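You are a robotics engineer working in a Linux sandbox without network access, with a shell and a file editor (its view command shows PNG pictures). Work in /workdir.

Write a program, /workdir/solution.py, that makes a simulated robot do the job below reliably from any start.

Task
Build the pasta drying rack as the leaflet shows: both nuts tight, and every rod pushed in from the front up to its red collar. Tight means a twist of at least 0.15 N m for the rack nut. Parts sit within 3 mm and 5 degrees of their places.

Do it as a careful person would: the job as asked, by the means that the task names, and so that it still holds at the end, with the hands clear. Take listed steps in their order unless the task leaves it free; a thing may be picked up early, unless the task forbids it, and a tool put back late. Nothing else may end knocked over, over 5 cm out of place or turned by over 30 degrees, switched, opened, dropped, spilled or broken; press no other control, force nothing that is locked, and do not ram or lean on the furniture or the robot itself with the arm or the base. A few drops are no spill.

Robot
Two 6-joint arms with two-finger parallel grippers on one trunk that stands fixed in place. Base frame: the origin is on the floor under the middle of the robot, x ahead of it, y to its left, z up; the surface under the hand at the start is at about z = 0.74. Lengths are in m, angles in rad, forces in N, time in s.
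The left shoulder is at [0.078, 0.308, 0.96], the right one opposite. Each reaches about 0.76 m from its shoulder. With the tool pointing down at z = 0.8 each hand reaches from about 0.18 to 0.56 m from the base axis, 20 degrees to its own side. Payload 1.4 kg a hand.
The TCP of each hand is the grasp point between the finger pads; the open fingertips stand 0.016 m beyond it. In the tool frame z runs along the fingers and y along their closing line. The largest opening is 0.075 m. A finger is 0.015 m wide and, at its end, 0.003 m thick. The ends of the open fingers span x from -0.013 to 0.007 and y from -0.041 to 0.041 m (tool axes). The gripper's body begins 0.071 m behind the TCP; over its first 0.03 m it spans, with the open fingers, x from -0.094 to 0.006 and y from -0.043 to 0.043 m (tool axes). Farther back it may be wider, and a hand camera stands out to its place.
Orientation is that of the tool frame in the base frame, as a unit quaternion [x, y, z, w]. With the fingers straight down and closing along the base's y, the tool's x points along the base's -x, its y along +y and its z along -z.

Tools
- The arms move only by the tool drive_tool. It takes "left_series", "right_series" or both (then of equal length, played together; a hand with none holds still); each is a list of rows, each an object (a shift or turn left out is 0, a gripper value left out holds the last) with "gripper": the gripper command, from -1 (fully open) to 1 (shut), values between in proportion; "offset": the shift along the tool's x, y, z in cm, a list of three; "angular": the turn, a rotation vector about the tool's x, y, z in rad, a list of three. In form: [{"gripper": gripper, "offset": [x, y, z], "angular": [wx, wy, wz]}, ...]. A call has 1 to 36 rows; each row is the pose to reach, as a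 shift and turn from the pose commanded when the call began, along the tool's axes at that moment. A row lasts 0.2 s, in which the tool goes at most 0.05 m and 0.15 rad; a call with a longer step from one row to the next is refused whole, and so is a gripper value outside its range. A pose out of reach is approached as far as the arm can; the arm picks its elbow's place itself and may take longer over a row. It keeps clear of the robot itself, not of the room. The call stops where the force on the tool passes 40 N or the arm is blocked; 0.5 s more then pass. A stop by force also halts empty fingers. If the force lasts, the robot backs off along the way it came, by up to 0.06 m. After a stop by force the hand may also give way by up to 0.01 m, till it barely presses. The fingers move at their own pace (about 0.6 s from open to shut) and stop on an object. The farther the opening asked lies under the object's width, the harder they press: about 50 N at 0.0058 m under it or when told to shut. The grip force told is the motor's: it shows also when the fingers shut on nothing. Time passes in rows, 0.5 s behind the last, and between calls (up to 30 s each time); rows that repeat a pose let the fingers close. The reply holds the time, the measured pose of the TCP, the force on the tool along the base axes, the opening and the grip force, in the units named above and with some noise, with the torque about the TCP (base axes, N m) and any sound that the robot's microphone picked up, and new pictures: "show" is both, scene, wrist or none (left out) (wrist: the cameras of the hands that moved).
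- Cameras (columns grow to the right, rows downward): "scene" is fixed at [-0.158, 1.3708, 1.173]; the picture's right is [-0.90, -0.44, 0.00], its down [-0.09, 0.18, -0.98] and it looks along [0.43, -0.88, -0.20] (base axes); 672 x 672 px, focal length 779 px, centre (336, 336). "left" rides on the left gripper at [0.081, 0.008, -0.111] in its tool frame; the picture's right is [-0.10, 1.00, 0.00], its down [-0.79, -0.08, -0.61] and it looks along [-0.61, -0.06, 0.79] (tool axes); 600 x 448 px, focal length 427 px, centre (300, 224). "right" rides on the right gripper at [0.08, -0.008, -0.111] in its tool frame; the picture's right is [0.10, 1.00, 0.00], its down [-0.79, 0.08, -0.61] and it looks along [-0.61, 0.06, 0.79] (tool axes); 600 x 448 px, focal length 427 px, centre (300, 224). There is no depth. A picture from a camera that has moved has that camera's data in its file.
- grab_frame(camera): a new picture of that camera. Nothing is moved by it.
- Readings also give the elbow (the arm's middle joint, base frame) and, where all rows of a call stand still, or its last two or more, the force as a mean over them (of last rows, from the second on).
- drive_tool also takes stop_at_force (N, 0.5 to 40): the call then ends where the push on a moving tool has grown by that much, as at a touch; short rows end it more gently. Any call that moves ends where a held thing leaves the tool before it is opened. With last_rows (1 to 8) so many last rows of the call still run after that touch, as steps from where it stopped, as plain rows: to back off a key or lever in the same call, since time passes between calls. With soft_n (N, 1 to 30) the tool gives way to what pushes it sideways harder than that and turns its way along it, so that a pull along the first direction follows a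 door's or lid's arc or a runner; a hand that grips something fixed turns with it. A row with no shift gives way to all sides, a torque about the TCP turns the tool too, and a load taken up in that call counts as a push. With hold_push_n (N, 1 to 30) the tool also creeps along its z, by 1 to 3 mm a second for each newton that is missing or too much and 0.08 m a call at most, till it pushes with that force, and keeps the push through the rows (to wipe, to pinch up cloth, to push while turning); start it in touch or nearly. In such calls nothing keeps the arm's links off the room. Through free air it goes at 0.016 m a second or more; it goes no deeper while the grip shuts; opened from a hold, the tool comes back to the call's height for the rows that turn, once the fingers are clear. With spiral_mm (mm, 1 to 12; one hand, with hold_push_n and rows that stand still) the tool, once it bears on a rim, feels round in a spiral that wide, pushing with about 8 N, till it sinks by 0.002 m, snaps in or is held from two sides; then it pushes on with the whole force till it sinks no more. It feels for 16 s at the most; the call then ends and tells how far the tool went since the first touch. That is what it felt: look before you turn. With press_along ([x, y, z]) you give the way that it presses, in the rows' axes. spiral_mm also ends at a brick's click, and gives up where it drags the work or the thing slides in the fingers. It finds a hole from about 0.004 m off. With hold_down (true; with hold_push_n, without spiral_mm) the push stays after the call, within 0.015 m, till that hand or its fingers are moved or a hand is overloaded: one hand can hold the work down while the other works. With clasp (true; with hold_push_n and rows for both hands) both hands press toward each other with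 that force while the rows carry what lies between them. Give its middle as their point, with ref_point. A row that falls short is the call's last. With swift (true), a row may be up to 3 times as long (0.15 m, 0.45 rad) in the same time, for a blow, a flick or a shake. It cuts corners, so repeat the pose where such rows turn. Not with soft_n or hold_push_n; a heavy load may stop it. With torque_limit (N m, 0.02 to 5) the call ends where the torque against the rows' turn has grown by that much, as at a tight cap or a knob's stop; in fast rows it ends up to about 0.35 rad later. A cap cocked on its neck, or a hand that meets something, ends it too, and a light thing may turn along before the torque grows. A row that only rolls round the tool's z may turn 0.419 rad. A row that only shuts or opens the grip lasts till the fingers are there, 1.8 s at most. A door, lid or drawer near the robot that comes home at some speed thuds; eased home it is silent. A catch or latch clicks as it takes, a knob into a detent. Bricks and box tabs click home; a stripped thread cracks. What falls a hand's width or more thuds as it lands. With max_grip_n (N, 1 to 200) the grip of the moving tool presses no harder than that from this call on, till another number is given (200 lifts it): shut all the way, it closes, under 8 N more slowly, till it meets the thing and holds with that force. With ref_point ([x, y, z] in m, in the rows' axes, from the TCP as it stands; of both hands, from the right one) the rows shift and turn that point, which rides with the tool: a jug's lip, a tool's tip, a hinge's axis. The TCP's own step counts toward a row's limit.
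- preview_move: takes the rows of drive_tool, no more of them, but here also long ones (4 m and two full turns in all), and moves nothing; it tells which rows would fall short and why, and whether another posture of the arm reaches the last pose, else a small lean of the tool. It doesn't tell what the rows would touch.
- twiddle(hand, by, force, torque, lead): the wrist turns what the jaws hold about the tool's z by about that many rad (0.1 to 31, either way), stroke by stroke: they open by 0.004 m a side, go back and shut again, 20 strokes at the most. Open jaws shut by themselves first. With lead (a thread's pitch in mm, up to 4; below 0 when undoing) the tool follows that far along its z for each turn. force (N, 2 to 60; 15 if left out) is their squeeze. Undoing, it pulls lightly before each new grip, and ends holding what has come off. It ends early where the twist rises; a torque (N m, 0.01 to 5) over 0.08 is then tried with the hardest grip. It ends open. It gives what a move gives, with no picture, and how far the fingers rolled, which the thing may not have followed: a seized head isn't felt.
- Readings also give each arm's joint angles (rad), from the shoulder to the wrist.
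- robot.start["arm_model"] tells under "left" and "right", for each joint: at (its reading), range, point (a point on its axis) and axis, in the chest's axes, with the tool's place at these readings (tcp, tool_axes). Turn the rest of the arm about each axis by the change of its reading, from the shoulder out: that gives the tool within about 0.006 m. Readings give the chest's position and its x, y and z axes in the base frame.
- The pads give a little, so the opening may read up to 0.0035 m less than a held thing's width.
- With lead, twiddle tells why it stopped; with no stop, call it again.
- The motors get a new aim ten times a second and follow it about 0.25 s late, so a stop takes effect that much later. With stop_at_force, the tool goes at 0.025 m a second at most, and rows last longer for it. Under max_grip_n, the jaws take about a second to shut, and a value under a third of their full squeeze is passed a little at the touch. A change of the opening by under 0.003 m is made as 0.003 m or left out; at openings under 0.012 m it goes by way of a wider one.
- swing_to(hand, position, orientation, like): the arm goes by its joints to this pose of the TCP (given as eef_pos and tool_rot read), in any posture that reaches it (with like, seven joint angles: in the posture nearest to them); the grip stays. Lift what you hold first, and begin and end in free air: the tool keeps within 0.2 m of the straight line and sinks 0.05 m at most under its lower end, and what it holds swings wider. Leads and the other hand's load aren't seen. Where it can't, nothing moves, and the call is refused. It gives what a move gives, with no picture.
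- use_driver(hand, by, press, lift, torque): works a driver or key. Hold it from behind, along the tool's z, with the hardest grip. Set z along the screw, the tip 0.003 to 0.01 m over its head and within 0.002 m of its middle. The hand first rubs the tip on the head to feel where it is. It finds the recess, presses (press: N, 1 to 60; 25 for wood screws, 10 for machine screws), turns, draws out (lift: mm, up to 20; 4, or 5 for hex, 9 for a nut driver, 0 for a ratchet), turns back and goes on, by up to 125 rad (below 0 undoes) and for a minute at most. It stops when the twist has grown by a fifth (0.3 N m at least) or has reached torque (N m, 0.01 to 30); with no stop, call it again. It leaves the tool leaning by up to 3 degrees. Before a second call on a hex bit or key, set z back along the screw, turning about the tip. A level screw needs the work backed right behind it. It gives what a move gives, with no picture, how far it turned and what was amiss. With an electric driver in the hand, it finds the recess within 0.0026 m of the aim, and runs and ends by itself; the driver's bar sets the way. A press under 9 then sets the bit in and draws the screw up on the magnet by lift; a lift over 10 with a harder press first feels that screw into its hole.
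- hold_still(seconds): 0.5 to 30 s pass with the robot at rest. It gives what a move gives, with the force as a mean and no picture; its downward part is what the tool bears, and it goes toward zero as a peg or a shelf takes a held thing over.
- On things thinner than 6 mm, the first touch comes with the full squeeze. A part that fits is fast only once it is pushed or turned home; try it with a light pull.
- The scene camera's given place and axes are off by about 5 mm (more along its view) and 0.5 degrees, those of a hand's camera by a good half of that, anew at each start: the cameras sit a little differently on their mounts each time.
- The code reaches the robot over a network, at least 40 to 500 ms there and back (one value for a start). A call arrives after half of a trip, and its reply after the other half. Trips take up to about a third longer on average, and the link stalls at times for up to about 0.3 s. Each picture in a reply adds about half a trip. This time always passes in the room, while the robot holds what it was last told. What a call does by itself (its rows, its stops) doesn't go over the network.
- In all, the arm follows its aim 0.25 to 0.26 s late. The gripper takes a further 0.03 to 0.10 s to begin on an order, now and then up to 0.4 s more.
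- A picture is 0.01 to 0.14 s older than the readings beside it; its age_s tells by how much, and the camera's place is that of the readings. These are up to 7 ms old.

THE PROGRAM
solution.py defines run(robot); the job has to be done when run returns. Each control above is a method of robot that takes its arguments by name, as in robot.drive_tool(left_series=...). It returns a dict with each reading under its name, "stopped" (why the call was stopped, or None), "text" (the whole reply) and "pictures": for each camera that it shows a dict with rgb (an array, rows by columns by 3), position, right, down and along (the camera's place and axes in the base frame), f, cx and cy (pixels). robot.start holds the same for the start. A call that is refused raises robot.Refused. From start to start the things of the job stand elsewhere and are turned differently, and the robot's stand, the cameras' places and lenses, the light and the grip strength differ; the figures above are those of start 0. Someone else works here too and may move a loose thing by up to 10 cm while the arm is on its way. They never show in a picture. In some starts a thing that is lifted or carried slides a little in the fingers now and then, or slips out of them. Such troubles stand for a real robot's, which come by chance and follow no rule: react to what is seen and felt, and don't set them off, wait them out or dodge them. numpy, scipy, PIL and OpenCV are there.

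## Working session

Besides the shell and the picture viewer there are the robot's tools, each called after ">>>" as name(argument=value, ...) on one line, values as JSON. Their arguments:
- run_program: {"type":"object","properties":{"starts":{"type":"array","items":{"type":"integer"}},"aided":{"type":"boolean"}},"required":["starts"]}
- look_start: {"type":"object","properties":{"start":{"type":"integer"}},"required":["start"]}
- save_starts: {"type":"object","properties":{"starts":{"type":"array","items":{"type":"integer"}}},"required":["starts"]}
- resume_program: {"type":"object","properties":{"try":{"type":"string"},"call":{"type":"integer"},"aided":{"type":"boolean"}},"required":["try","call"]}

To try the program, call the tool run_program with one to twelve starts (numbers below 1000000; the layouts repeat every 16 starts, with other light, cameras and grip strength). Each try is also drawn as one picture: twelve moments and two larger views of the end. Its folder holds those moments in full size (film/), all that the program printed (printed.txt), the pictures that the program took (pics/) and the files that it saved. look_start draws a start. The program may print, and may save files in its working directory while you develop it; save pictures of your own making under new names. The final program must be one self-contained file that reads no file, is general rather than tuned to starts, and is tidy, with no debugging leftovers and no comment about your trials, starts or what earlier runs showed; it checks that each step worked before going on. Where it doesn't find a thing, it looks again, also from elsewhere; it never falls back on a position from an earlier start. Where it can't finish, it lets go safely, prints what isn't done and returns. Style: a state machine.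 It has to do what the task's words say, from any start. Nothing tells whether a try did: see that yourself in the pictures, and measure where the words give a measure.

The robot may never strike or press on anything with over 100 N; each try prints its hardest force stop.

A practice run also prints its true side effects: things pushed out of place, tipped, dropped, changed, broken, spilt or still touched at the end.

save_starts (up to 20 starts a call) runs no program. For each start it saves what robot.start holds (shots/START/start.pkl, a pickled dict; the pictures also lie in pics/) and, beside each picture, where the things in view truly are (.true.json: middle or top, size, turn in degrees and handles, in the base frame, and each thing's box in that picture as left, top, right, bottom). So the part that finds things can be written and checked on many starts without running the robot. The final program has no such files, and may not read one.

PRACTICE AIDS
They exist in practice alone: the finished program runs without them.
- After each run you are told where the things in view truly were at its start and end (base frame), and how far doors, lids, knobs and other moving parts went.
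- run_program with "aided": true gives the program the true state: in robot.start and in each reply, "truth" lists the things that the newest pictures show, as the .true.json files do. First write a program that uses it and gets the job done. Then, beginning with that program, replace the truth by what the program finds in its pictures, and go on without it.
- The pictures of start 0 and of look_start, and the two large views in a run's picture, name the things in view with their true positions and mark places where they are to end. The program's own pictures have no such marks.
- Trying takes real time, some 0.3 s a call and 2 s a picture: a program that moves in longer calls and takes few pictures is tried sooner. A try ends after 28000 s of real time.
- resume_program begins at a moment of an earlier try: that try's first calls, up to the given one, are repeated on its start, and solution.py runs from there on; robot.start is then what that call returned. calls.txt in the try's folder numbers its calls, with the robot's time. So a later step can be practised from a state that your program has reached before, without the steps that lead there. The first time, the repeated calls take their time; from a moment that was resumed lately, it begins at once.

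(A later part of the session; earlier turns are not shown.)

View /tmp/a.png

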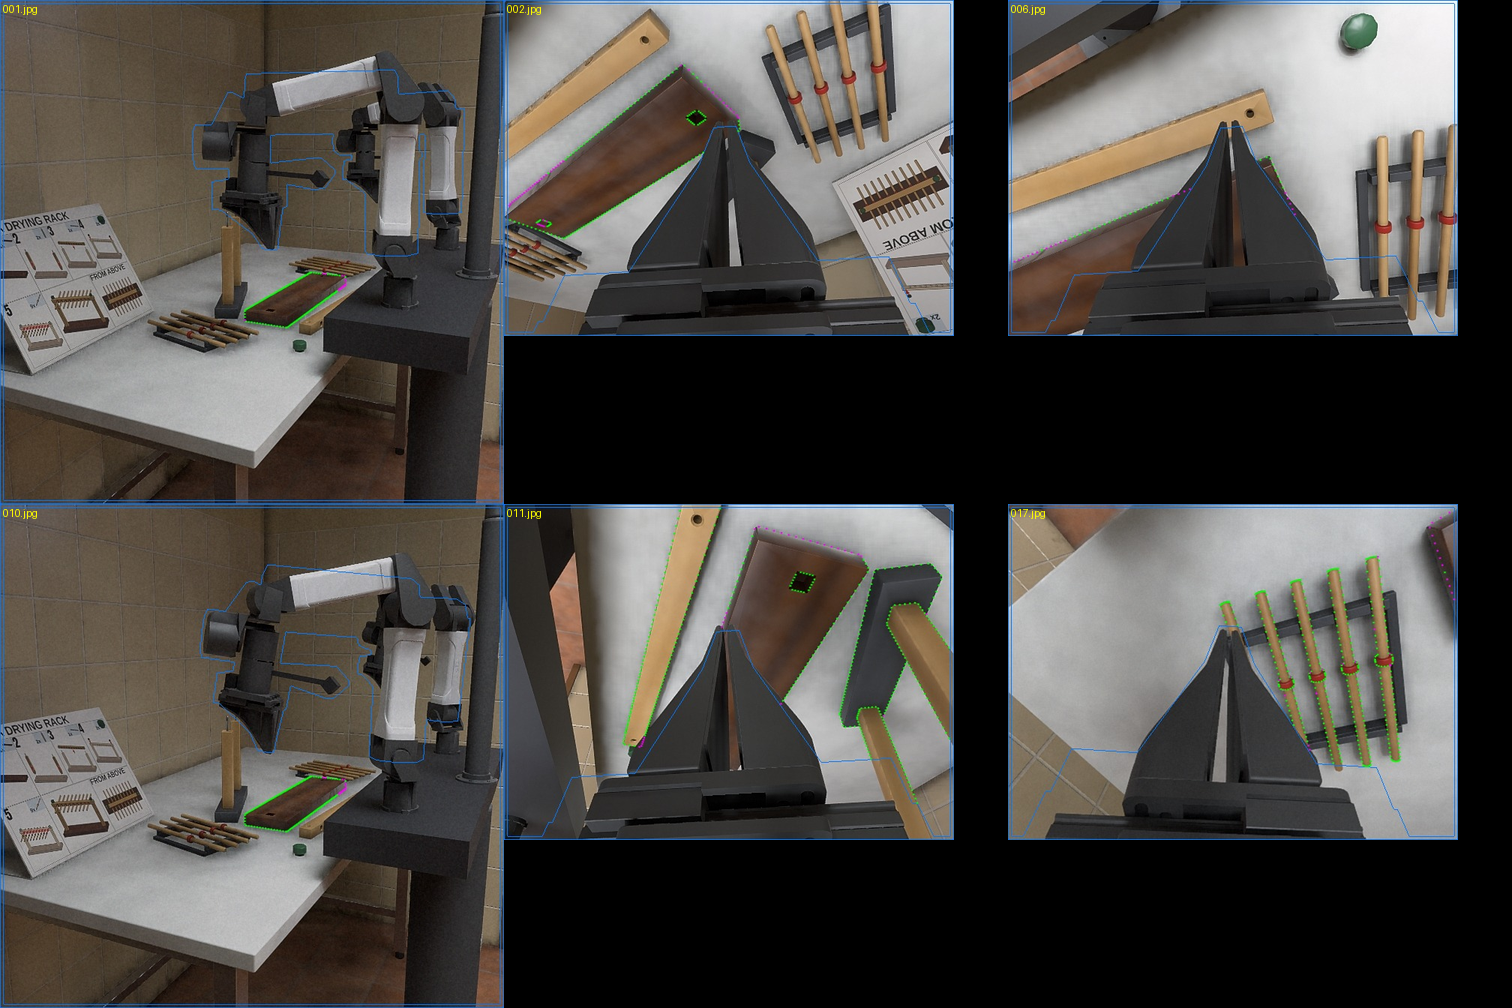

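```bash
cd /workdir && ls -la . src dev runs && wc -l src/*.py dev/*.py
```

```text
.:
total 96
drwxr-xr-x  9 agent agent  4096 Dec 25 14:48 .
drwxr-xr-x 22 root  root   4096 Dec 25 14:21 ..
drwxr-xr-x  2 agent agent  4096 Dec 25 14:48 __pycache__
drwxr-xr-x  2 agent agent  4096 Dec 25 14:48 dev
drwxr-xr-x  2 agent agent  4096 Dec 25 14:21 pics
drwxr-xr-x  8 agent agent  4096 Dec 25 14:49 runs
drwxr-xr-x 18 agent agent  4096 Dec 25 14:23 shots
-rw-r--r--  1 agent agent 54835 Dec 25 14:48 solution.py
drwxr-xr-x  2 agent agent  4096 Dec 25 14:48 src
drwxr-xr-x  3 agent agent  4096 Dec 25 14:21 start0

dev:
total 660
drwxr-xr-x 2 agent agent   4096 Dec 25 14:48 .
drwxr-xr-x 9 agent agent   4096 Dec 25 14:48 ..
-rw-r--r-- 1 agent agent    768 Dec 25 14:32 an1.py
-rw-r--r-- 1 agent agent   1287 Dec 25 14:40 an2.py
-rw-r--r-- 1 agent agent    671 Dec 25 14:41 an3.py
-rwxr-xr-x 1 agent agent    233 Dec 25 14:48 build.sh
-rw-r--r-- 1 agent agent 284551 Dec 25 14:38 c0.pkl
-rw-r--r-- 1 agent agent 284770 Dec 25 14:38 c3.pkl
-rw-r--r-- 1 agent agent   1766 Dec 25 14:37 cal1.py
-rw-r--r-- 1 agent agent   3028 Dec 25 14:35 cal2.py
-rw-r--r-- 1 agent agent   2062 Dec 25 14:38 cal3.py
-rw-r--r-- 1 agent agent   2081 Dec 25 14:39 cal4.py
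-rw-r--r-- 1 agent agent   2628 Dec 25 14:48 devwrap.py
-rw-r--r-- 1 agent agent    858 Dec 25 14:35 dist.py
-rw-r--r-- 1 agent agent    944 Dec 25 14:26 e1.py
-rw-r--r-- 1 agent agent   1813 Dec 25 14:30 e2.py
-rw-r--r-- 1 agent agent   2306 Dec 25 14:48 hooks.py
-rw-r--r-- 1 agent agent   2337 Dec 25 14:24 kin.py
-rw-r--r-- 1 agent agent    803 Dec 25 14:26 mont.py
-rw-r--r-- 1 agent agent   1843 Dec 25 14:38 o3.txt
-rw-r--r-- 1 agent agent   1209 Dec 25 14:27 ov.py
-rw-r--r-- 1 agent agent   1649 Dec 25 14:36 rect.py
-rw-r--r-- 1 agent agent   1087 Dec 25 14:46 tri.py
-rw-r--r-- 1 agent agent   7821 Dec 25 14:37 vis.py
-rw-r--r-- 1 agent agent    568 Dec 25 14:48 x1.py
-rw-r--r-- 1 agent agent   2006 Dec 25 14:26 xlib.py

runs:
total 32
drwxr-xr-x 8 agent agent 4096 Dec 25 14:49 .
drwxr-xr-x 9 agent agent 4096 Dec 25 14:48 ..
drwxr-xr-x 3 agent agent 4096 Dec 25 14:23 002_start1
drwxr-xr-x 4 agent agent 4096 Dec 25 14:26 003_start0
drwxr-xr-x 4 agent agent 4096 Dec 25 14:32 004_start0
drwxr-xr-x 4 agent agent 4096 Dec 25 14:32 004_start3
drwxr-xr-x 5 agent agent 4096 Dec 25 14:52 005_start0
drwxr-xr-x 5 agent agent 4096 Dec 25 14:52 005_start15

src:
total 68
drwxr-xr-x 2 agent agent  4096 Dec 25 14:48 .
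drwxr-xr-x 9 agent agent  4096 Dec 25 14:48 ..
-rw-r--r-- 1 agent agent  3856 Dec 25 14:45 10_base.py
-rw-r--r-- 1 agent agent  9667 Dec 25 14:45 20_vision.py
-rw-r--r-- 1 agent agent 13126 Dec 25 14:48 30_arm.py
-rw-r--r-- 1 agent agent  9979 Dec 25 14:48 40_world.py
-rw-r--r-- 1 agent agent  7488 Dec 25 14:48 50_space.py
-rw-r--r-- 1 agent agent  5217 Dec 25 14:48 60_job.py
  136 src/10_base.py
  197 src/20_vision.py
  236 src/30_arm.py
  200 src/40_world.py
  135 src/50_space.py
   98 src/60_job.py
   20 dev/an1.py
   21 dev/an2.py
   16 dev/an3.py
   33 dev/cal1.py
   46 dev/cal2.py
   35 dev/cal3.py
   37 dev/cal4.py
   53 dev/devwrap.py
   16 dev/dist.py
   17 dev/e1.py
   29 dev/e2.py
   36 dev/hooks.py
   52 dev/kin.py
   14 dev/mont.py
   25 dev/ov.py
   30 dev/rect.py
   17 dev/tri.py
  140 dev/vis.py
   11 dev/x1.py
   34 dev/xlib.py
 1684 total
```

```bash
cd /workdir && cat src/10_base.py src/20_vision.py
```

```text
"""Builds the pasta drying rack: two posts, the beam, two nuts, nine rods.

The arms' readings are off by degrees, so the program keeps one Kalman filter over the errors of the
arms and cameras and the poses of all parts. Every picture updates it by fitting the parts' outlines.
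Motions are planned in the filter's frame, in which the table top is level. A state machine (class
Job) takes the leaflet's steps in order and checks each one before it goes on.
"""
import itertools

import cv2
import numpy as np
from scipy.spatial import ConvexHull
from scipy.spatial.transform import Rotation

SIDES = ("left", "right")
EX, EY, EZ = np.eye(3)
DEG = np.pi / 180

# Sizes of the parts (m).
TABLE = 0.74
BASE_SIZE = np.array([0.43, 0.11, 0.028])
BEAM_SIZE = np.array([0.41, 0.03, 0.024])
REST_SIZE = np.array([0.26, 0.056, 0.026])
HALF_SPAN, SOCKET = 0.186, 0.0193
POST_SIDE, POST_LENGTH = 0.026, 0.19
TENON_SIDE, TENON_LENGTH = 0.0185, 0.018
STUD_RADIUS, STUD_LENGTH = 0.003, 0.036
NUT_RADIUS, NUT_HEIGHT = 0.0138, 0.02
ROD_RADIUS, ROD_HALF, ROD_LEVEL = 0.005, 0.12, TABLE + 0.019
COLLAR_RADIUS, COLLAR_BACK, COLLAR_FRONT = 0.008, -0.021, -0.015
HOLES = 0.038 * np.arange(-4, 5)
MAX_OPENING = 0.075


class Setback(Exception):
    """A step did not work."""


# ---------------------------------------------------------------- geometry

def turn(vector):
    return cv2.Rodrigues(np.array(vector, float).reshape(3, 1))[0]


def rotvec(matrix):
    return Rotation.from_matrix(matrix).as_rotvec()


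def pose(position=(0, 0, 0), rotation=None):
    result = np.eye(4)
    result[:3, 3] = position
    if rotation is not None:
        result[:3, :3] = rotation
    return result


def nudge(six):
    return pose(six[:3], turn(six[3:]))


def inverse(frame):
    return pose(-frame[:3, :3].T @ frame[:3, 3], frame[:3, :3].T)


def apply(frame, points):
    return np.asarray(points) @ frame[:3, :3].T + frame[:3, 3]


def shifted(frame, shift):
    return pose(frame[:3, 3] + shift, frame[:3, :3])


def turned(frame, vector, pivot):
    rotation = turn(vector)
    return pose(pivot - rotation @ pivot, rotation) @ frame


def difference(goal, frame):
    """Shift and rotation vector, in world axes, that take frame to goal."""
    return np.r_[goal[:3, 3] - frame[:3, 3], rotvec(goal[:3, :3] @ frame[:3, :3].T)]


def cross(a, b):
    a, b = np.asarray(a), np.asarray(b)
    return a[..., [1, 2, 0]] * b[..., [2, 0, 1]] - a[..., [2, 0, 1]] * b[..., [1, 2, 0]]


def adjoint(frame):
    """Maps a small motion in the frame's own axes to a twist about the world's origin."""
    result = np.zeros((6, 6))
    result[:3, :3] = result[3:, 3:] = frame[:3, :3]
    result[:3, 3:] = cross(frame[:3, 3], frame[:3, :3].T).T
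    return result


def norm(vector):
    return float(np.linalg.norm(vector))


def unit(vector):
    return np.asarray(vector) / (np.linalg.norm(vector, axis=-1, keepdims=True) + 1e-12)


def heading(vector):
    return float(np.arctan2(vector[1], vector[0]))


def wrap(angle, period=2 * np.pi):
    return (angle + period / 2) % period - period / 2


def ramp(value, zero, one):
    return np.clip((value - zero) / (one - zero), 0, 1)


def flat(x, y, z, yaw):
    return pose((x, y, z), turn(yaw * EZ))


def hand_axes(yaw, pitch, roll=0.0):
    """Fingers down and closing along y, then leant forward by pitch and swung round by yaw."""
    return turn(yaw * EZ) @ turn(-pitch * EY) @ np.diag([-1.0, 1, -1]) @ turn(roll * EZ)


def corners(low, high):
    return np.array(list(itertools.product(*zip(low, high))), float)


def prism(start, end, radius):
    axis = unit(np.subtract(end, start))
    side = unit(cross(axis, np.eye(3)[np.argmin(np.abs(axis))]))
    angles = np.arange(8)[:, None] * np.pi / 4
    ring = radius * (np.cos(angles) * side + np.sin(angles) * cross(axis, side))
    return np.vstack([ring + start, ring + end])


# ---------------------------------------------------------------- pictures and outlines

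def likeness(colours, kind):
    """How well white-balanced colours fit a material, from 0 to 1."""
    red, green, blue = (colours[..., i] + 3 for i in range(3))
    warm, yellow = np.log(red / green), np.log(green / blue)
    if kind == "wood":
        return ramp(yellow, 0.15, 0.3) * ramp(warm, 0.05, 0.12) * ramp(warm - yellow, 0.15, 0.0)
    if kind == "brown":
        return (ramp(warm, 0.05, 0.18) * ramp(warm - yellow, -0.12, 0.0) * ramp(red, 190, 150)
                * ramp(warm - yellow, 0.8, 0.6))
    if kind == "red":
        return ramp(warm, 0.5, 0.75) * ramp(warm - yellow, 0.35, 0.55)
    if kind == "green":
        return ramp(warm, -0.15, -0.35) * ramp(yellow, -0.05, 0.05)
    return ramp(np.abs(warm), 0.2, 0.1) * ramp(np.abs(yellow), 0.25, 0.15) * ramp(green, 115, 85)


def camera_pose(data):
    axes = Rotation.from_matrix(np.array([data["right"], data["down"], data["along"]]).T)
    return pose(data["position"], axes.as_matrix())


class Picture:
    def __init__(self, camera, data):
        self.camera = camera
        self.focal = data["f"]
        self.centre = np.array([data["cx"], data["cy"]]) - 0.5
        self.told = self.frame = camera_pose(data)
        image = np.asarray(data["rgb"], np.float32)
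        pixels = image[::4, ::4].reshape(-1, 3)
        top = pixels.max(1)
        grey = pixels[(pixels.min(1) > 0.8 * top) & (top > 90) & (top < 250)]
        cast = np.median(grey / grey.mean(1, keepdims=True), 0) if len(grey) > 300 else 1
        self.image = (image / cast).astype(np.float32)
        self.free = np.ones(image.shape[:2], np.uint8)

    def project(self, points):
        """Pixels of points that are given in the camera's axes."""
        return self.centre + self.focal * points[..., :2] / np.maximum(points[..., 2:], 1e-3)

    def sample(self, pixels, layer=None, outside=cv2.BORDER_REPLICATE):
        layer = self.image if layer is None else layer
        return cv2.remap(layer, pixels.astype(np.float32), None, cv2.INTER_LINEAR, borderMode=outside)

    def is_free(self, pixels):
        return self.sample(pixels.reshape(len(pixels), -1, 2), self.free,
                           cv2.BORDER_CONSTANT).reshape(pixels.shape[:-1]) > 0

    def mask_out(self, hulls, margin):
        """Marks the pixels that the robot covers."""
        self.free[:] = 0
        self.free[2:-2, 2:-2] = 1
        for points in hulls:
            points = apply(inverse(self.frame), points)
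            front, back = points[points[:, 2] > 0.02], points[points[:, 2] <= 0.02]
            if len(front):
                share = (front[:, None, 2:] - 0.02) / (front[:, None, 2:] - back[:, 2:])
                cut = (front[:, None] + share * (back - front[:, None])).reshape(-1, 3)
                outline = cv2.convexHull(self.project(np.vstack([front, cut])).round().astype(np.int32))
                cv2.fillConvexPoly(self.free, outline, 0)
        self.free = cv2.erode(self.free, np.ones((2 * margin + 1,) * 2, np.uint8))

    def find_edges(self, pixels, normals, kind, outer, reach):
        """Offsets and scores of the best edges of a material along each normal."""
        along = np.arange(-reach - 4, reach + 4.01, 0.5)
        line = pixels[:, None] + along[:, None] * normals[:, None]
        tangents = normals[:, None, ::-1] * [1, -1]
        colours = sum(self.sample(line + k * tangents) for k in (-1.5, 0, 1.5)) / 3
        colours = cv2.GaussianBlur(colours, (5, 1), 1.0)
        slope = np.linalg.norm(colours[:, 9:-7] - colours[:, 7:-9], axis=2)
        alike = likeness(colours, kind)
        score = ramp(slope / (colours[:, 8:-8].mean(2) + 20), 0.02, 0.2) ** 0.5
        score *= (alike[:, 1:-15] + alike[:, 3:-13]) / 2
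        if outer:
            score *= 1 - 0.45 * (alike[:, 15:-1] + alike[:, 13:-3])
        else:
            score *= colours[:, 4:-12].mean(2) > colours[:, 12:-4].mean(2)
        peak = np.zeros(slope.shape, bool)
        peak[:, 1:-1] = (slope[:, 1:-1] >= slope[:, :-2]) & (slope[:, 1:-1] > slope[:, 2:])
        peak &= slope >= 0.6 * cv2.dilate(slope, np.ones((1, 11), np.uint8))
        peak &= self.is_free(line[:, 8:-8])
        fine = np.zeros_like(slope)
        bend = np.minimum(slope[:, :-2] - 2 * slope[:, 1:-1] + slope[:, 2:], -1e-6)
        fine[:, 1:-1] = 0.25 * (slope[:, :-2] - slope[:, 2:]) / bend
        best = np.argsort(-score * peak, 1)[:, :4]
        return (np.take_along_axis(along[8:-8] + fine * peak, best, 1),
                np.take_along_axis(score * peak, best, 1))


class Shape:
    """A piece of a part. outline(eye) gives edge points, their directions and outward directions."""
    outer = True
    half = None

    def __init__(self, kind, frame):
        self.kind, self.frame = kind, frame

    def hides(self, eye, points):
        rays = points - eye + 1e-12
        near, far = (-self.half - eye) / rays, (self.half - eye) / rays
        enter, leave = np.minimum(near, far).max(1), np.maximum(near, far).min(1)
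        return (enter < leave) & (leave > 0) & (enter < 1 - 0.002 / np.linalg.norm(rays, axis=1))

    def distance(self, points):
        excess = np.abs(points) - self.half
        return np.linalg.norm(np.maximum(excess, 0), axis=1) + np.minimum(excess.max(1), 0)

    def cloud(self):
        ticks = [np.linspace(-h, h, int(2 * h / 0.012) + 2) for h in self.half]
        points = np.array(list(itertools.product(*ticks)))
        return points[(np.abs(np.abs(points) - self.half) < 1e-9).sum(1) >= 2]


class Box(Shape):
    def __init__(self, kind, size, centre=(0, 0, 0), bevel=0.0015, spacing=0.007):
        super().__init__(kind, pose(centre))
        self.half, self.bevel, self.spacing = np.array(size) / 2, bevel, spacing

    def outline(self, eye):
        pieces = []
        for k, a, b in itertools.product(range(3), (-1, 1), (-1, 1)):
            i, j = (k + 1) % 3, (k + 2) % 3
            if (a * eye[i] > self.half[i]) == (b * eye[j] > self.half[j]):
                continue
            along, out = np.eye(3)[k], a * np.eye(3)[i] + b * np.eye(3)[j]
            middle = out * (self.half - self.bevel)
            normal = unit(cross(along, middle - eye))
            normal *= np.sign(normal @ out)
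            count = max(4, int(2 * self.half[k] / self.spacing))
            steps = np.linspace(-1, 1, count)[:, None] * (self.half[k] - 0.003)
            pieces.append((middle + self.bevel * normal + steps * along,
                           np.tile(along, (count, 1)), np.tile(normal, (count, 1))))
        return pieces


class Cylinder(Shape):
    def __init__(self, kind, radius, low, high, axes=None, ends=True):
        super().__init__(kind, pose(rotation=axes) @ pose((0, 0, (low + high) / 2)))
        self.radius, self.ends = radius, ends
        self.half = np.array([0.9 * radius, 0.9 * radius, (high - low) / 2])

    def outline(self, eye):
        toward, half = heading(eye), self.half[2]
        wide = np.arccos(min(1, self.radius / (np.hypot(*eye[:2]) + 1e-9)))
        count = max(3, int(half / 0.0035))
        heights = np.linspace(-1, 1, count)[:, None] * (half - min(0.003, half / 2))
        pieces = []
        for angle in (toward - wide, toward + wide):
            out = np.tile([np.cos(angle), np.sin(angle), 0], (count, 1))
            pieces.append((out * self.radius + heights * EZ, np.tile(EZ, (count, 1)), out))
        for end in (-1, 1) if self.ends else ():
            facing = end * eye[2] > half
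            angles = toward + (np.linspace(wide + 0.4, 2 * np.pi - wide - 0.4, 9) if facing
                               else np.linspace(-wide, wide, 7) * 0.7)
            out = np.stack([np.cos(angles), np.sin(angles), 0 * angles], 1)
            pieces.append((out * self.radius + end * half * EZ, cross(EZ, out), out + end * EZ))
        return pieces


class Opening(Shape):
    """The rim of a hole, square or round, in a face whose normal is the frame's z."""
    outer = False

    def __init__(self, kind, width, frame, square=False):
        super().__init__(kind, frame)
        angles = np.repeat(np.arange(4), 5) * np.pi / 2 if square else np.arange(12) * np.pi / 6
        self.out = np.stack([np.cos(angles), np.sin(angles), 0 * angles], 1)
        self.points = self.out * width / 2
        if square:
            self.points += np.tile(np.linspace(-0.32, 0.32, 5), 4)[:, None] * width * cross(EZ, self.out)

    def outline(self, eye):
        return [(self.points, cross(EZ, self.out), -self.out)] if unit(eye)[2] > 0.3 else []


def shapes_of(kind):
    """Base, beam, rest and rod have their origin in the middle and their length along x; a post has it
    at its shoulder and a nut at its foot, with z up."""
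    lengthwise = turn(np.pi / 2 * EY)
    if kind == "base":
        return [Box("brown", BASE_SIZE, bevel=0.001)] + [
            Opening("brown", SOCKET, pose((end * HALF_SPAN, 0, BASE_SIZE[2] / 2)), True) for end in (-1, 1)]
    if kind == "beam":
        return [Box("wood", BEAM_SIZE)]
    if kind == "rest":
        return [Box("dark", REST_SIZE)]
    if kind == "post":
        return [Box("wood", (POST_SIDE, POST_SIDE, POST_LENGTH), (0, 0, POST_LENGTH / 2), 0.002, 0.005),
                Box("wood", (TENON_SIDE, TENON_SIDE, TENON_LENGTH), (0, 0, -TENON_LENGTH / 2), 0.001, 0.003),
                Cylinder(None, STUD_RADIUS, POST_LENGTH, POST_LENGTH + STUD_LENGTH)]
    if kind == "nut":
        return [Cylinder("green", NUT_RADIUS, 0.006, NUT_HEIGHT)]
    return [Cylinder("wood", ROD_RADIUS, -ROD_HALF, ROD_HALF, lengthwise),
            Cylinder("red", COLLAR_RADIUS, COLLAR_BACK, COLLAR_FRONT, lengthwise)]
```

```bash
cd /workdir && cat src/30_arm.py src/40_world.py
```

```text
# ---------------------------------------------------------------- arms

class Hull:
    def __init__(self, points):
        hull = ConvexHull(points)
        self.points = np.array(points, float)[hull.vertices]
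        self.planes = np.unique(hull.equations.round(5), axis=0)
        self.centre = self.points.mean(0)
        pairs = {tuple(sorted(pair)) for face in hull.simplices for pair in itertools.combinations(face, 2)}
        skin = np.vstack([np.linspace(points[a], points[b], int(norm(points[a] - points[b]) / 0.025) + 2)
                          for a, b in pairs])
        self.skin = skin[np.unique((skin / 0.02).round(), axis=0, return_index=True)[1]]
        self.radius = np.linalg.norm(self.points - self.centre, axis=1).max()

    def distance(self, points):
        near = points[((points - self.centre) ** 2).sum(1) < (self.radius + 0.04) ** 2]
        return (near @ self.planes[:, :3].T + self.planes[:, 3]).max(1).min() if len(near) else 0.04


def finger_hulls(sign):
    def section(z, front, thick):
        return corners((front, 0, z), (0.007, sign * thick, z))
    return [Hull(np.vstack([section(0.016, -0.013, 0.003), section(-0.012, -0.03, 0.008)])),
            Hull(np.vstack([section(-0.012, -0.03, 0.008), section(-0.06, -0.094, 0.025)])),
            Hull(corners((-0.094, -sign * 0.045, -0.072), (0.007, sign * 0.026, -0.058)))]


class Arm:
    """Kinematics, error model and motion of one arm.

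    The errors are: shift (3) and tilt (2) of the mount, joint offsets (6), sag of joints 2 to 5 (4),
    play of joint 1 (1), slop that changes as the joints move (6), and the camera's seat (6)."""
    ERROR_MEAN = np.r_[np.zeros(11), 0.0008, 0, 0.007, 0.012, 0.003, np.zeros(12)]
    ERROR_SPREAD = np.r_[0.012, 0.005, 0.005, 0.01, 0.025, 0.015, 0.02, 0.02, 0.04, 0.04, 0.03,
                         0.0005, 0.0005, 0.003, 0.006, 0.001,
                         0.0008, 0.0005, 0.0005, 0.001, 0.0015, 0.0015, [0.003] * 3, [0.006] * 3]
    SLOP = slice(16, 22)
    FRICTION = np.array([0.005, 0.009, 0.009, 0.007, 0.0055, 0.0065])
    FINGERS = {sign: finger_hulls(sign) for sign in (-1, 1)}

    def __init__(self, robot, side, errors):
        self.robot, self.side, self.errors, self.partner = robot, side, errors, None
        self.sign = 1 if side == "left" else -1
        start = robot.start
        model = start["arm_model"][side]
        chest = pose(start["chest position"], np.array(start["chest axes"]).T)
        self.live = [i for i, axis in enumerate(model["axis"]) if any(axis)]
        self.rest, self.limits = np.array(model["at"])[self.live], np.array(model["range"])[self.live]
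        self.points = apply(chest, model["point"])[self.live]
        self.axes = unit(np.array(model["axis"])[self.live] @ chest[:3, :3].T)
        self.tool_rest = chest @ pose(model["tcp"], Rotation.from_matrix(np.array(model["tool_axes"]).T).as_matrix())
        self.seat = inverse(self.tool_rest) @ camera_pose(start["pictures"][side])
        point, out = self.points, unit(self.points[4] - self.tool_rest[:3, 3]) @ self.axes[4]
        self.link_hulls = [(1, Hull(prism(point[1], point[2], 0.045))), (2, Hull(prism(point[2], point[3], 0.05))),
                           (3, Hull(prism(point[3], point[4], 0.04))),
                           (3, Hull(prism(point[4], point[4] + 0.055 * np.sign(out) * self.axes[4], 0.036)))]
        self.hand_hulls = [Hull(corners((-0.094, -0.045, -0.101), (0.007, 0.045, -0.071))),
                           Hull(prism((-0.044, 0, -0.1), (-0.044, 0, -0.205), 0.036))]
        self.camera_hull = Hull(np.vstack([apply(self.seat, corners((-0.016, -0.016, -0.03), (0.016, 0.016, 0))),
                                           prism((-0.02, 0, -0.115), (-0.02, 0, -0.13), 0.008)]))
        self.joints = self.command = self.rest.copy()
        self.play, self.load, self.travel = 0.0, 0.0, np.zeros(6)
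        self.read(start)

    def chain(self, joints):
        """Motions of the links from the rest posture, with the joints' points and axes."""
        links, frame = np.empty((6, 4, 4)), np.eye(4)
        for i in range(6):
            frame = links[i] = frame @ turned(np.eye(4), self.axes[i] * (joints[i] - self.rest[i]), self.points[i])
        rotations = links[:, :3, :3]
        return (links, np.einsum("nij,nj->ni", rotations, self.points) + links[:, :3, 3],
                np.einsum("nij,nj->ni", rotations, self.axes))

    def nominal(self, joints):
        links, points, axes = self.chain(joints)
        return links[5] @ self.tool_rest, points, axes

    def weight_torques(self, joints):
        tool, points, axes = self.nominal(joints)
        places = np.array([points[1], (points[1] + points[2]) / 2, (points[2] + points[3]) / 2, points[4], points[5],
                           apply(tool, (-0.04, 0, -0.085)), tool[:3, 3]])
        weights = 9.81 * np.array([0, 1.3, 1.0, 0.45, 0.4, 0.7, self.load])
        beyond = np.cumsum(weights[::-1])[::-1][:6, None]
        moments = np.cumsum((places * weights[:, None])[::-1], 0)[::-1][:6] - beyond * points
        return (cross(moments, -EZ) * axes).sum(1)

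    def true_chain(self, joints, play=None):
        errors = self.errors
        angles = joints + errors[5:11] + errors[self.SLOP]
        angles[1:5] += errors[11:15] * self.weight_torques(joints)[1:5]
        angles[0] -= errors[15] * (self.play if play is None else play)
        mount = shifted(turned(np.eye(4), np.r_[errors[3:5], 0], self.points[0]), errors[:3])
        links, points, axes = self.chain(angles)
        return mount @ links, apply(mount, points), axes @ mount[:3, :3].T

    def true(self, joints, play=None):
        links, points, axes = self.true_chain(joints, play)
        return links[5] @ self.tool_rest, points, axes

    def tool(self):
        return self.true(self.joints)[0]

    def camera_seat(self):
        return self.seat @ nudge(self.errors[22:])

    def sensitivity(self):
        """The tool's twist for a change in each error."""
        _, points, axes = self.true(self.joints)
        screws = np.hstack([cross(points, axes), axes]).T
        return np.hstack([adjoint(pose(self.points[0]))[:, :5], screws,
                          (screws * self.weight_torques(self.joints))[:, 1:5], -self.play * screws[:, :1], screws,
                          np.zeros((6, 6))])

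    def jacobian(self, joints, point=None):
        tool, points, axes = self.true(joints)
        return np.hstack([cross(axes, (tool[:3, 3] if point is None else point) - points), axes]).T

    def solve(self, goal, seed=None, model=None, margin=0.04):
        """Joint readings at which the tool is at goal, or None."""
        model = model or (lambda joints: self.true(joints, 0))
        if seed is None:
            way = goal[:3, 3] - 0.17 * goal[:3, 2] - self.points[0]
            seed = np.array([self.axes[0, 2] * heading(way), 0.4, 1.4, 0.7, np.pi / 2, 0])
        joints, scale = np.array(seed, float), np.array([1, 1, 1, 0.25, 0.25, 0.25])
        last = np.inf
        for count in range(30):
            tool, points, axes = model(joints)
            miss = difference(goal, tool) * scale
            if norm(miss) < 3e-5:
                return joints
            if count > 7 and norm(miss) > 0.9 * last:
                break
            last = norm(miss)
            slopes = np.hstack([cross(axes, tool[:3, 3] - points), axes]) * scale
            step = np.linalg.solve(slopes @ slopes.T + (1e-6 + 0.02 * last ** 2) * np.eye(6), slopes @ miss)
            joints = np.clip(joints + step / max(1, np.abs(step).max() / 0.5),
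                             self.limits[:, 0] + margin, self.limits[:, 1] - margin)
        return None

    def line(self, goals, seed=None, step=0.02):
        """Joints along straight pieces through the goals, from seed on; None if one is out of reach."""
        path = [self.joints if seed is None else seed]
        frame = self.true(path[0], 0)[0]
        for goal in goals:
            change = difference(goal, frame)
            count = max(1, int(np.ceil(max(norm(change[:3]) / step, norm(change[3:]) / (5 * step)))))
            for share in np.arange(1, count + 1) / count:
                joints = self.solve(pose(frame[:3, 3] + share * change[:3], turn(share * change[3:]) @ frame[:3, :3]),
                                    path[-1], margin=0.015)
                if joints is None or np.abs(joints - path[-1]).max() > 0.5:
                    return None
                path.append(joints)
            frame = goal
        return path[1:]

    def hulls(self, joints=None, opening=None):
        """(frame, hull) of the fingers, the hand, the links and, last, the camera."""
        links = self.true_chain(self.joints if joints is None else joints)[0]
        tool = links[5] @ self.tool_rest
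        opening = self.opening if opening is None else opening
        return ([(tool @ pose(sign * opening / 2 * EY), hull) for sign in (-1, 1) for hull in self.FINGERS[sign]]
                + [(tool, hull) for hull in self.hand_hulls] + [(links[i], hull) for i, hull in self.link_hulls]
                + [(tool, self.camera_hull)])

    def read(self, reply):
        joints = np.array(reply[self.side + "_joint angles"])[self.live]
        tool, points, axes = self.nominal(joints)
        joints += np.linalg.pinv(cross(axes, tool[:3, 3] - points).T) @ (reply[self.side + "_eef_pos"] - tool[:3, 3])
        self.note(joints)
        self.opening = reply[self.side + "_grip_width"]
        self.force = np.array(reply[self.side + "_ft_force"])
        self.torque = np.array(reply[self.side + "_ft_torque"])

    def note(self, joints):
        self.play = float(np.clip(self.play + (joints[0] - self.joints[0]) / 0.003, -1, 1))
        self.travel += np.maximum(np.abs(joints - self.joints) - 0.0005, 0)
        self.joints = joints

    def drive(self, path, opening=None, pace=1.0, lead=True, **options):
        """Follows a joint path at an eased pace, leading each joint by its friction. Returns the last reply."""
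        path = np.vstack([self.joints, path])
        tools = [self.nominal(joints)[0] for joints in path]
        rows = [max(norm(change[:3]) / 0.03, norm(change[3:]) / 0.1, np.abs(b - a).max() / 0.11) + 1e-9
                for change, a, b in zip(map(difference, tools[1:], tools), path[1:], path)]
        marks = np.r_[0, np.cumsum(rows)] / pace
        count = int(np.ceil(marks[-1] + (1.2 if marks[-1] > 0.5 else 0)))
        speeds = np.minimum(1, np.minimum(np.arange(1, count + 1), np.arange(count, 0, -1)) * 0.45)
        times = np.cumsum(speeds) / speeds.sum() * marks[-1]
        aims = np.stack([np.interp(times, marks, column) for column in path.T], 1)
        ahead, commands = self.command - self.joints, []
        for before, aim in zip(np.vstack([self.joints, aims]), aims):
            share = np.clip(np.abs(aim - before) / 0.002, 0, 1)
            ahead = (1 - share) * ahead + share * np.sign(aim - before) * self.FRICTION * lead
            commands.append(aim + ahead)
        for aim in aims[:-1]:
            self.note(aim)
        return self.send(commands + commands[-1:], opening, **options)

    def send(self, commands, opening=None, **options):
        """Sends joint commands as rows of drive_tool."""
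        for first in range(0, len(commands), 36):
            origin = inverse(self.nominal(self.command)[0])
            rows = []
            for joints in commands[first:first + 36]:
                step = origin @ self.nominal(joints)[0]
                rows.append({"offset": (100 * step[:3, 3]).tolist(), "angular": rotvec(step[:3, :3]).tolist()})
                if opening is not None:
                    rows[-1]["gripper"] = float(np.clip(1 - 2 * opening / MAX_OPENING, -1, 1))
            reply = self.robot.drive_tool(**{self.side + "_series": rows}, **options)
            self.command = np.array(joints)
            self.read(reply)
            self.partner.read(reply)
            if reply["stopped"]:
                self.command = self.joints.copy()
                break
        return reply

    def set_fingers(self, opening, force=200):
        self.send([self.command] * 3, opening, max_grip_n=force)
        return self.opening

    def settle(self, goal, point=None, close=0.0004, square=0.006, tries=8):
        """Creeps up on a goal against the joints' friction; point is where the miss is measured."""
        point = goal[:3, 3] if point is None else point
        lever = apply(inverse(goal), point)
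        for count in range(tries + 1):
            tool = self.tool()
            miss = np.r_[point - apply(tool, lever), difference(goal, tool)[3:]]
            if (norm(miss[:3]) < close and norm(miss[3:]) < square) or count == tries:
                return norm(miss[:3])
            step = np.linalg.lstsq(self.jacobian(self.joints, point), miss, rcond=0.01)[0]
            way, ahead = np.sign(step), self.command - self.joints
            ahead = np.where(ahead * way > 0.5 * self.FRICTION, ahead, 0.6 * way * self.FRICTION)
            self.send([np.where(np.abs(step) > 0.0005, self.joints + step + ahead, self.command)] * 2)


# ---------------------------------------------------------------- the filter

class Part:
    """frame is relative to parent: None (the world), an arm's tool or another part."""

    def __init__(self, kind, block):
        self.kind, self.block, self.shapes = kind, block, shapes_of(kind)
        self.solids = [shape for shape in self.shapes if shape.half is not None]
        self.cloud = np.vstack([apply(shape.frame, shape.cloud()) for shape in self.solids])
        self.parent = self.frame = None
        self.expected = self.matched = 0


class World:
    """One Kalman filter over the errors of arms and cameras and the poses of the parts."""
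    COUNTS = {"base": 1, "beam": 1, "rest": 1, "post": 2, "nut": 2, "rod": len(HOLES)}

    def __init__(self, robot):
        self.robot = robot
        size = len(Arm.ERROR_MEAN)
        self.blocks = {"left": slice(0, size), "right": slice(size, 2 * size), "scene": slice(2 * size, 2 * size + 6)}
        kinds = [kind for kind, count in self.COUNTS.items() for _ in range(count)]
        self.parts = [Part(kind, slice(2 * size + 6 * i, 2 * size + 6 * i + 6)) for i, kind in enumerate(kinds, 1)]
        self.state = np.r_[Arm.ERROR_MEAN, Arm.ERROR_MEAN, np.zeros(6 + 6 * len(kinds))]
        self.cover = np.diag(np.r_[Arm.ERROR_SPREAD, Arm.ERROR_SPREAD, 0.006, 0.006, 0.012, [0.01] * 3,
                                   np.full(6 * len(kinds), 0.01)] ** 2)
        self.arms = {side: Arm(robot, side, self.state[self.blocks[side]]) for side in SIDES}
        for side, other in (SIDES, SIDES[::-1]):
            self.arms[side].partner = self.arms[other]

    def all(self, kind):
        return [part for part in self.parts if part.kind == kind]

    def known(self):
        return [part for part in self.parts if part.frame is not None]

    def where(self, thing):
        if thing is None:
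            return np.eye(4)
        if isinstance(thing, Arm):
            return thing.tool()
        return self.where(thing.parent) @ thing.frame @ nudge(self.state[thing.block])

    def sensitivity(self, thing):
        """The thing's twist for a change in each entry of the state."""
        if isinstance(thing, Part):
            result = self.sensitivity(thing.parent)
            result[:, thing.block] = adjoint(self.where(thing))
            return result
        result = np.zeros((6, len(self.state)))
        if thing is not None:
            result[:, self.blocks[thing.side]] = thing.sensitivity()
        return result

    def doubt(self, thing, other, point):
        """Standard deviations (world axes) of the place and turn of thing, at a point, against other."""
        slopes = adjoint(pose(-np.asarray(point))) @ (self.sensitivity(thing) - self.sensitivity(other))
        return np.sqrt(np.diag(slopes @ self.cover @ slopes.T))

    def put(self, part, frame, spread, parent=None):
        """Starts a part afresh at a world pose, with standard deviations along and about the world's axes."""
        part.parent, part.frame = parent, inverse(self.where(parent)) @ frame
        self.cover[part.block] = self.cover[:, part.block] = 0
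        self.loosen(part, np.maximum(spread, 2e-5))

    def loosen(self, part, spread):
        axes = np.kron(np.eye(2), self.where(part)[:3, :3].T) * spread
        self.cover[part.block, part.block] += axes @ axes.T

    def forget(self, part):
        for child in self.known():
            if child.parent is part:
                self.forget(child)
        part.parent = part.frame = None

    def age(self):
        """Slop is forgotten as the joints move."""
        for side, arm in self.arms.items():
            index = np.arange(len(self.state))[self.blocks[side]][Arm.SLOP]
            keep = np.exp(-arm.travel / 0.15)
            self.state[index] *= keep
            self.cover[index] *= keep[:, None]
            self.cover[:, index] *= keep
            self.cover[index, index] += (1 - keep ** 2) * Arm.ERROR_SPREAD[Arm.SLOP] ** 2
            arm.travel[:] = 0

    def locate(self, picture):
        """Sets the picture's camera pose from the state and returns its sensitivity."""
        arm, block = self.arms.get(picture.camera), self.blocks[picture.camera]
        picture.frame = arm.tool() @ arm.camera_seat() if arm else picture.told @ nudge(self.state[block])
        result = self.sensitivity(arm)
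        result[:, block.stop - 6:block.stop] = adjoint(picture.frame)
        return result

    def grab(self, camera):
        picture = Picture(camera, self.robot.grab_frame(camera=camera)["pictures"][camera])
        arm = self.arms.get(camera)
        if arm:
            joints = arm.solve(picture.told @ inverse(arm.seat), arm.joints, arm.nominal, margin=-0.1)
            arm.note(arm.joints if joints is None else joints)
        self.age()
        self.locate(picture)
        self.mask(picture)
        return picture

    def mask(self, picture):
        hulls = []
        for side, arm in self.arms.items():
            pieces = arm.hulls()
            hulls += [apply(frame, hull.points) for frame, hull in (pieces[:7] if side == picture.camera else pieces)]
        picture.mask_out(hulls, 3)

    def look(self, camera, parts=None):
        picture = self.grab(camera)
        self.update(picture, parts)
        return picture

    def edge_points(self, picture, part, frames):
        """For each of the part's shapes: the visible outline points, their pixels, normals and twist slopes."""
        eye, to_camera = picture.frame[:3, 3], inverse(picture.frame)
        for shape in part.shapes:
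            frame = frames[part] @ shape.frame
            pieces = shape.outline(apply(inverse(frame), eye)) if shape.kind else []
            if not pieces:
                continue
            points, along, out = (np.vstack(column) for column in zip(*pieces))
            points, along, out = apply(frame, points), along @ frame[:3, :3].T, out @ frame[:3, :3].T
            seen = apply(to_camera, points)
            keep = (seen[:, 2] > 0.03) & picture.is_free(picture.project(seen))
            for other, other_frame in frames.items():
                for solid in other.solids if keep.any() and self.may_hide(other_frame, other, eye, points) else ():
                    if solid is not shape:
                        local = inverse(other_frame @ solid.frame)
                        keep &= ~solid.hides(apply(local, eye), apply(local, points))
            if keep.any():
                points, seen = points[keep], seen[keep]
                plane = cross(points - eye, along[keep])
                plane *= np.sign((plane * out[keep]).sum(1))[:, None]
                size = np.linalg.norm((plane @ picture.frame[:3, :2]), axis=1, keepdims=True) + 1e-12
                slope = plane / size * picture.focal / seen[:, 2:]
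                yield (shape, picture.project(seen), plane @ picture.frame[:3, :2] / size,
                       np.hstack([slope, cross(points, slope)]))

    @staticmethod
    def may_hide(frame, part, eye, points):
        rays = unit(points - eye)
        way = frame[:3, 3] - eye
        return (way @ way - (rays @ way) ** 2).min() < (part.cloud ** 2).sum(1).max() * 1.1

    def update(self, picture, parts=None):
        """Fits the outlines to the picture, narrowing the search as the estimate firms up."""
        parts = self.known() if parts is None else parts
        prior, weight = self.state.copy(), np.linalg.inv(self.cover)
        reaches, finished = {}, False
        while not finished:
            camera = self.locate(picture)
            frames = {part: self.where(part) for part in self.known()}
            found = []
            for part in parts:
                part.expected = part.matched = 0
                edges = list(self.edge_points(picture, part, frames))
                if not edges:
                    continue
                relative = self.sensitivity(part) - camera
                slopes = np.vstack([edge[3] for edge in edges])
                if part not in reaches:
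                    blur = np.sqrt(((slopes @ (relative @ self.cover @ relative.T)) * slopes).sum(1))
                    reaches[part] = float(np.clip(3 * np.percentile(blur, 90), 4, 60))
                reach = int(np.ceil(reaches[part]))
                offsets, scores = (np.vstack(column) for column in zip(*(
                    picture.find_edges(pixels, normals, shape.kind, shape.outer, reach)
                    for shape, pixels, normals, _ in edges)))
                found.append((part, relative, slopes, offsets, scores))
            if not found:
                return
            finished = all(reaches[entry[0]] <= 3 for entry in found)
            step = np.zeros(len(prior))
            for share in np.geomspace(0.6, 0.22, 5):
                system, pull = weight.copy(), weight @ (prior - self.state)
                for part, relative, slopes, offsets, scores in found:
                    width, rows = max(0.8, share * reaches[part]), np.arange(len(slopes))
                    misses = offsets - (slopes @ (relative @ step))[:, None]
                    trust = scores / (1 + (misses / width) ** 2) ** 2
                    best = trust.argmax(1)
                    part.expected = len(rows)
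                    part.matched = int(((scores > 0.2) & (np.abs(misses) < 1.5)).any(1).sum())
                    weighted = slopes.T * trust[rows, best] / max(1.2, width) ** 2
                    system += relative.T @ (weighted @ slopes) @ relative
                    pull += relative.T @ (weighted @ offsets[rows, best])
                step = np.linalg.solve(system, pull)
            self.state += step
            reaches = {part: max(3, 0.6 * reach) for part, reach in reaches.items()}
        cover = np.linalg.inv(system)
        self.cover = (cover + cover.T) / 2
        for part in self.known():
            part.frame = part.frame @ nudge(self.state[part.block])
            self.state[part.block] = 0
        self.locate(picture)
```

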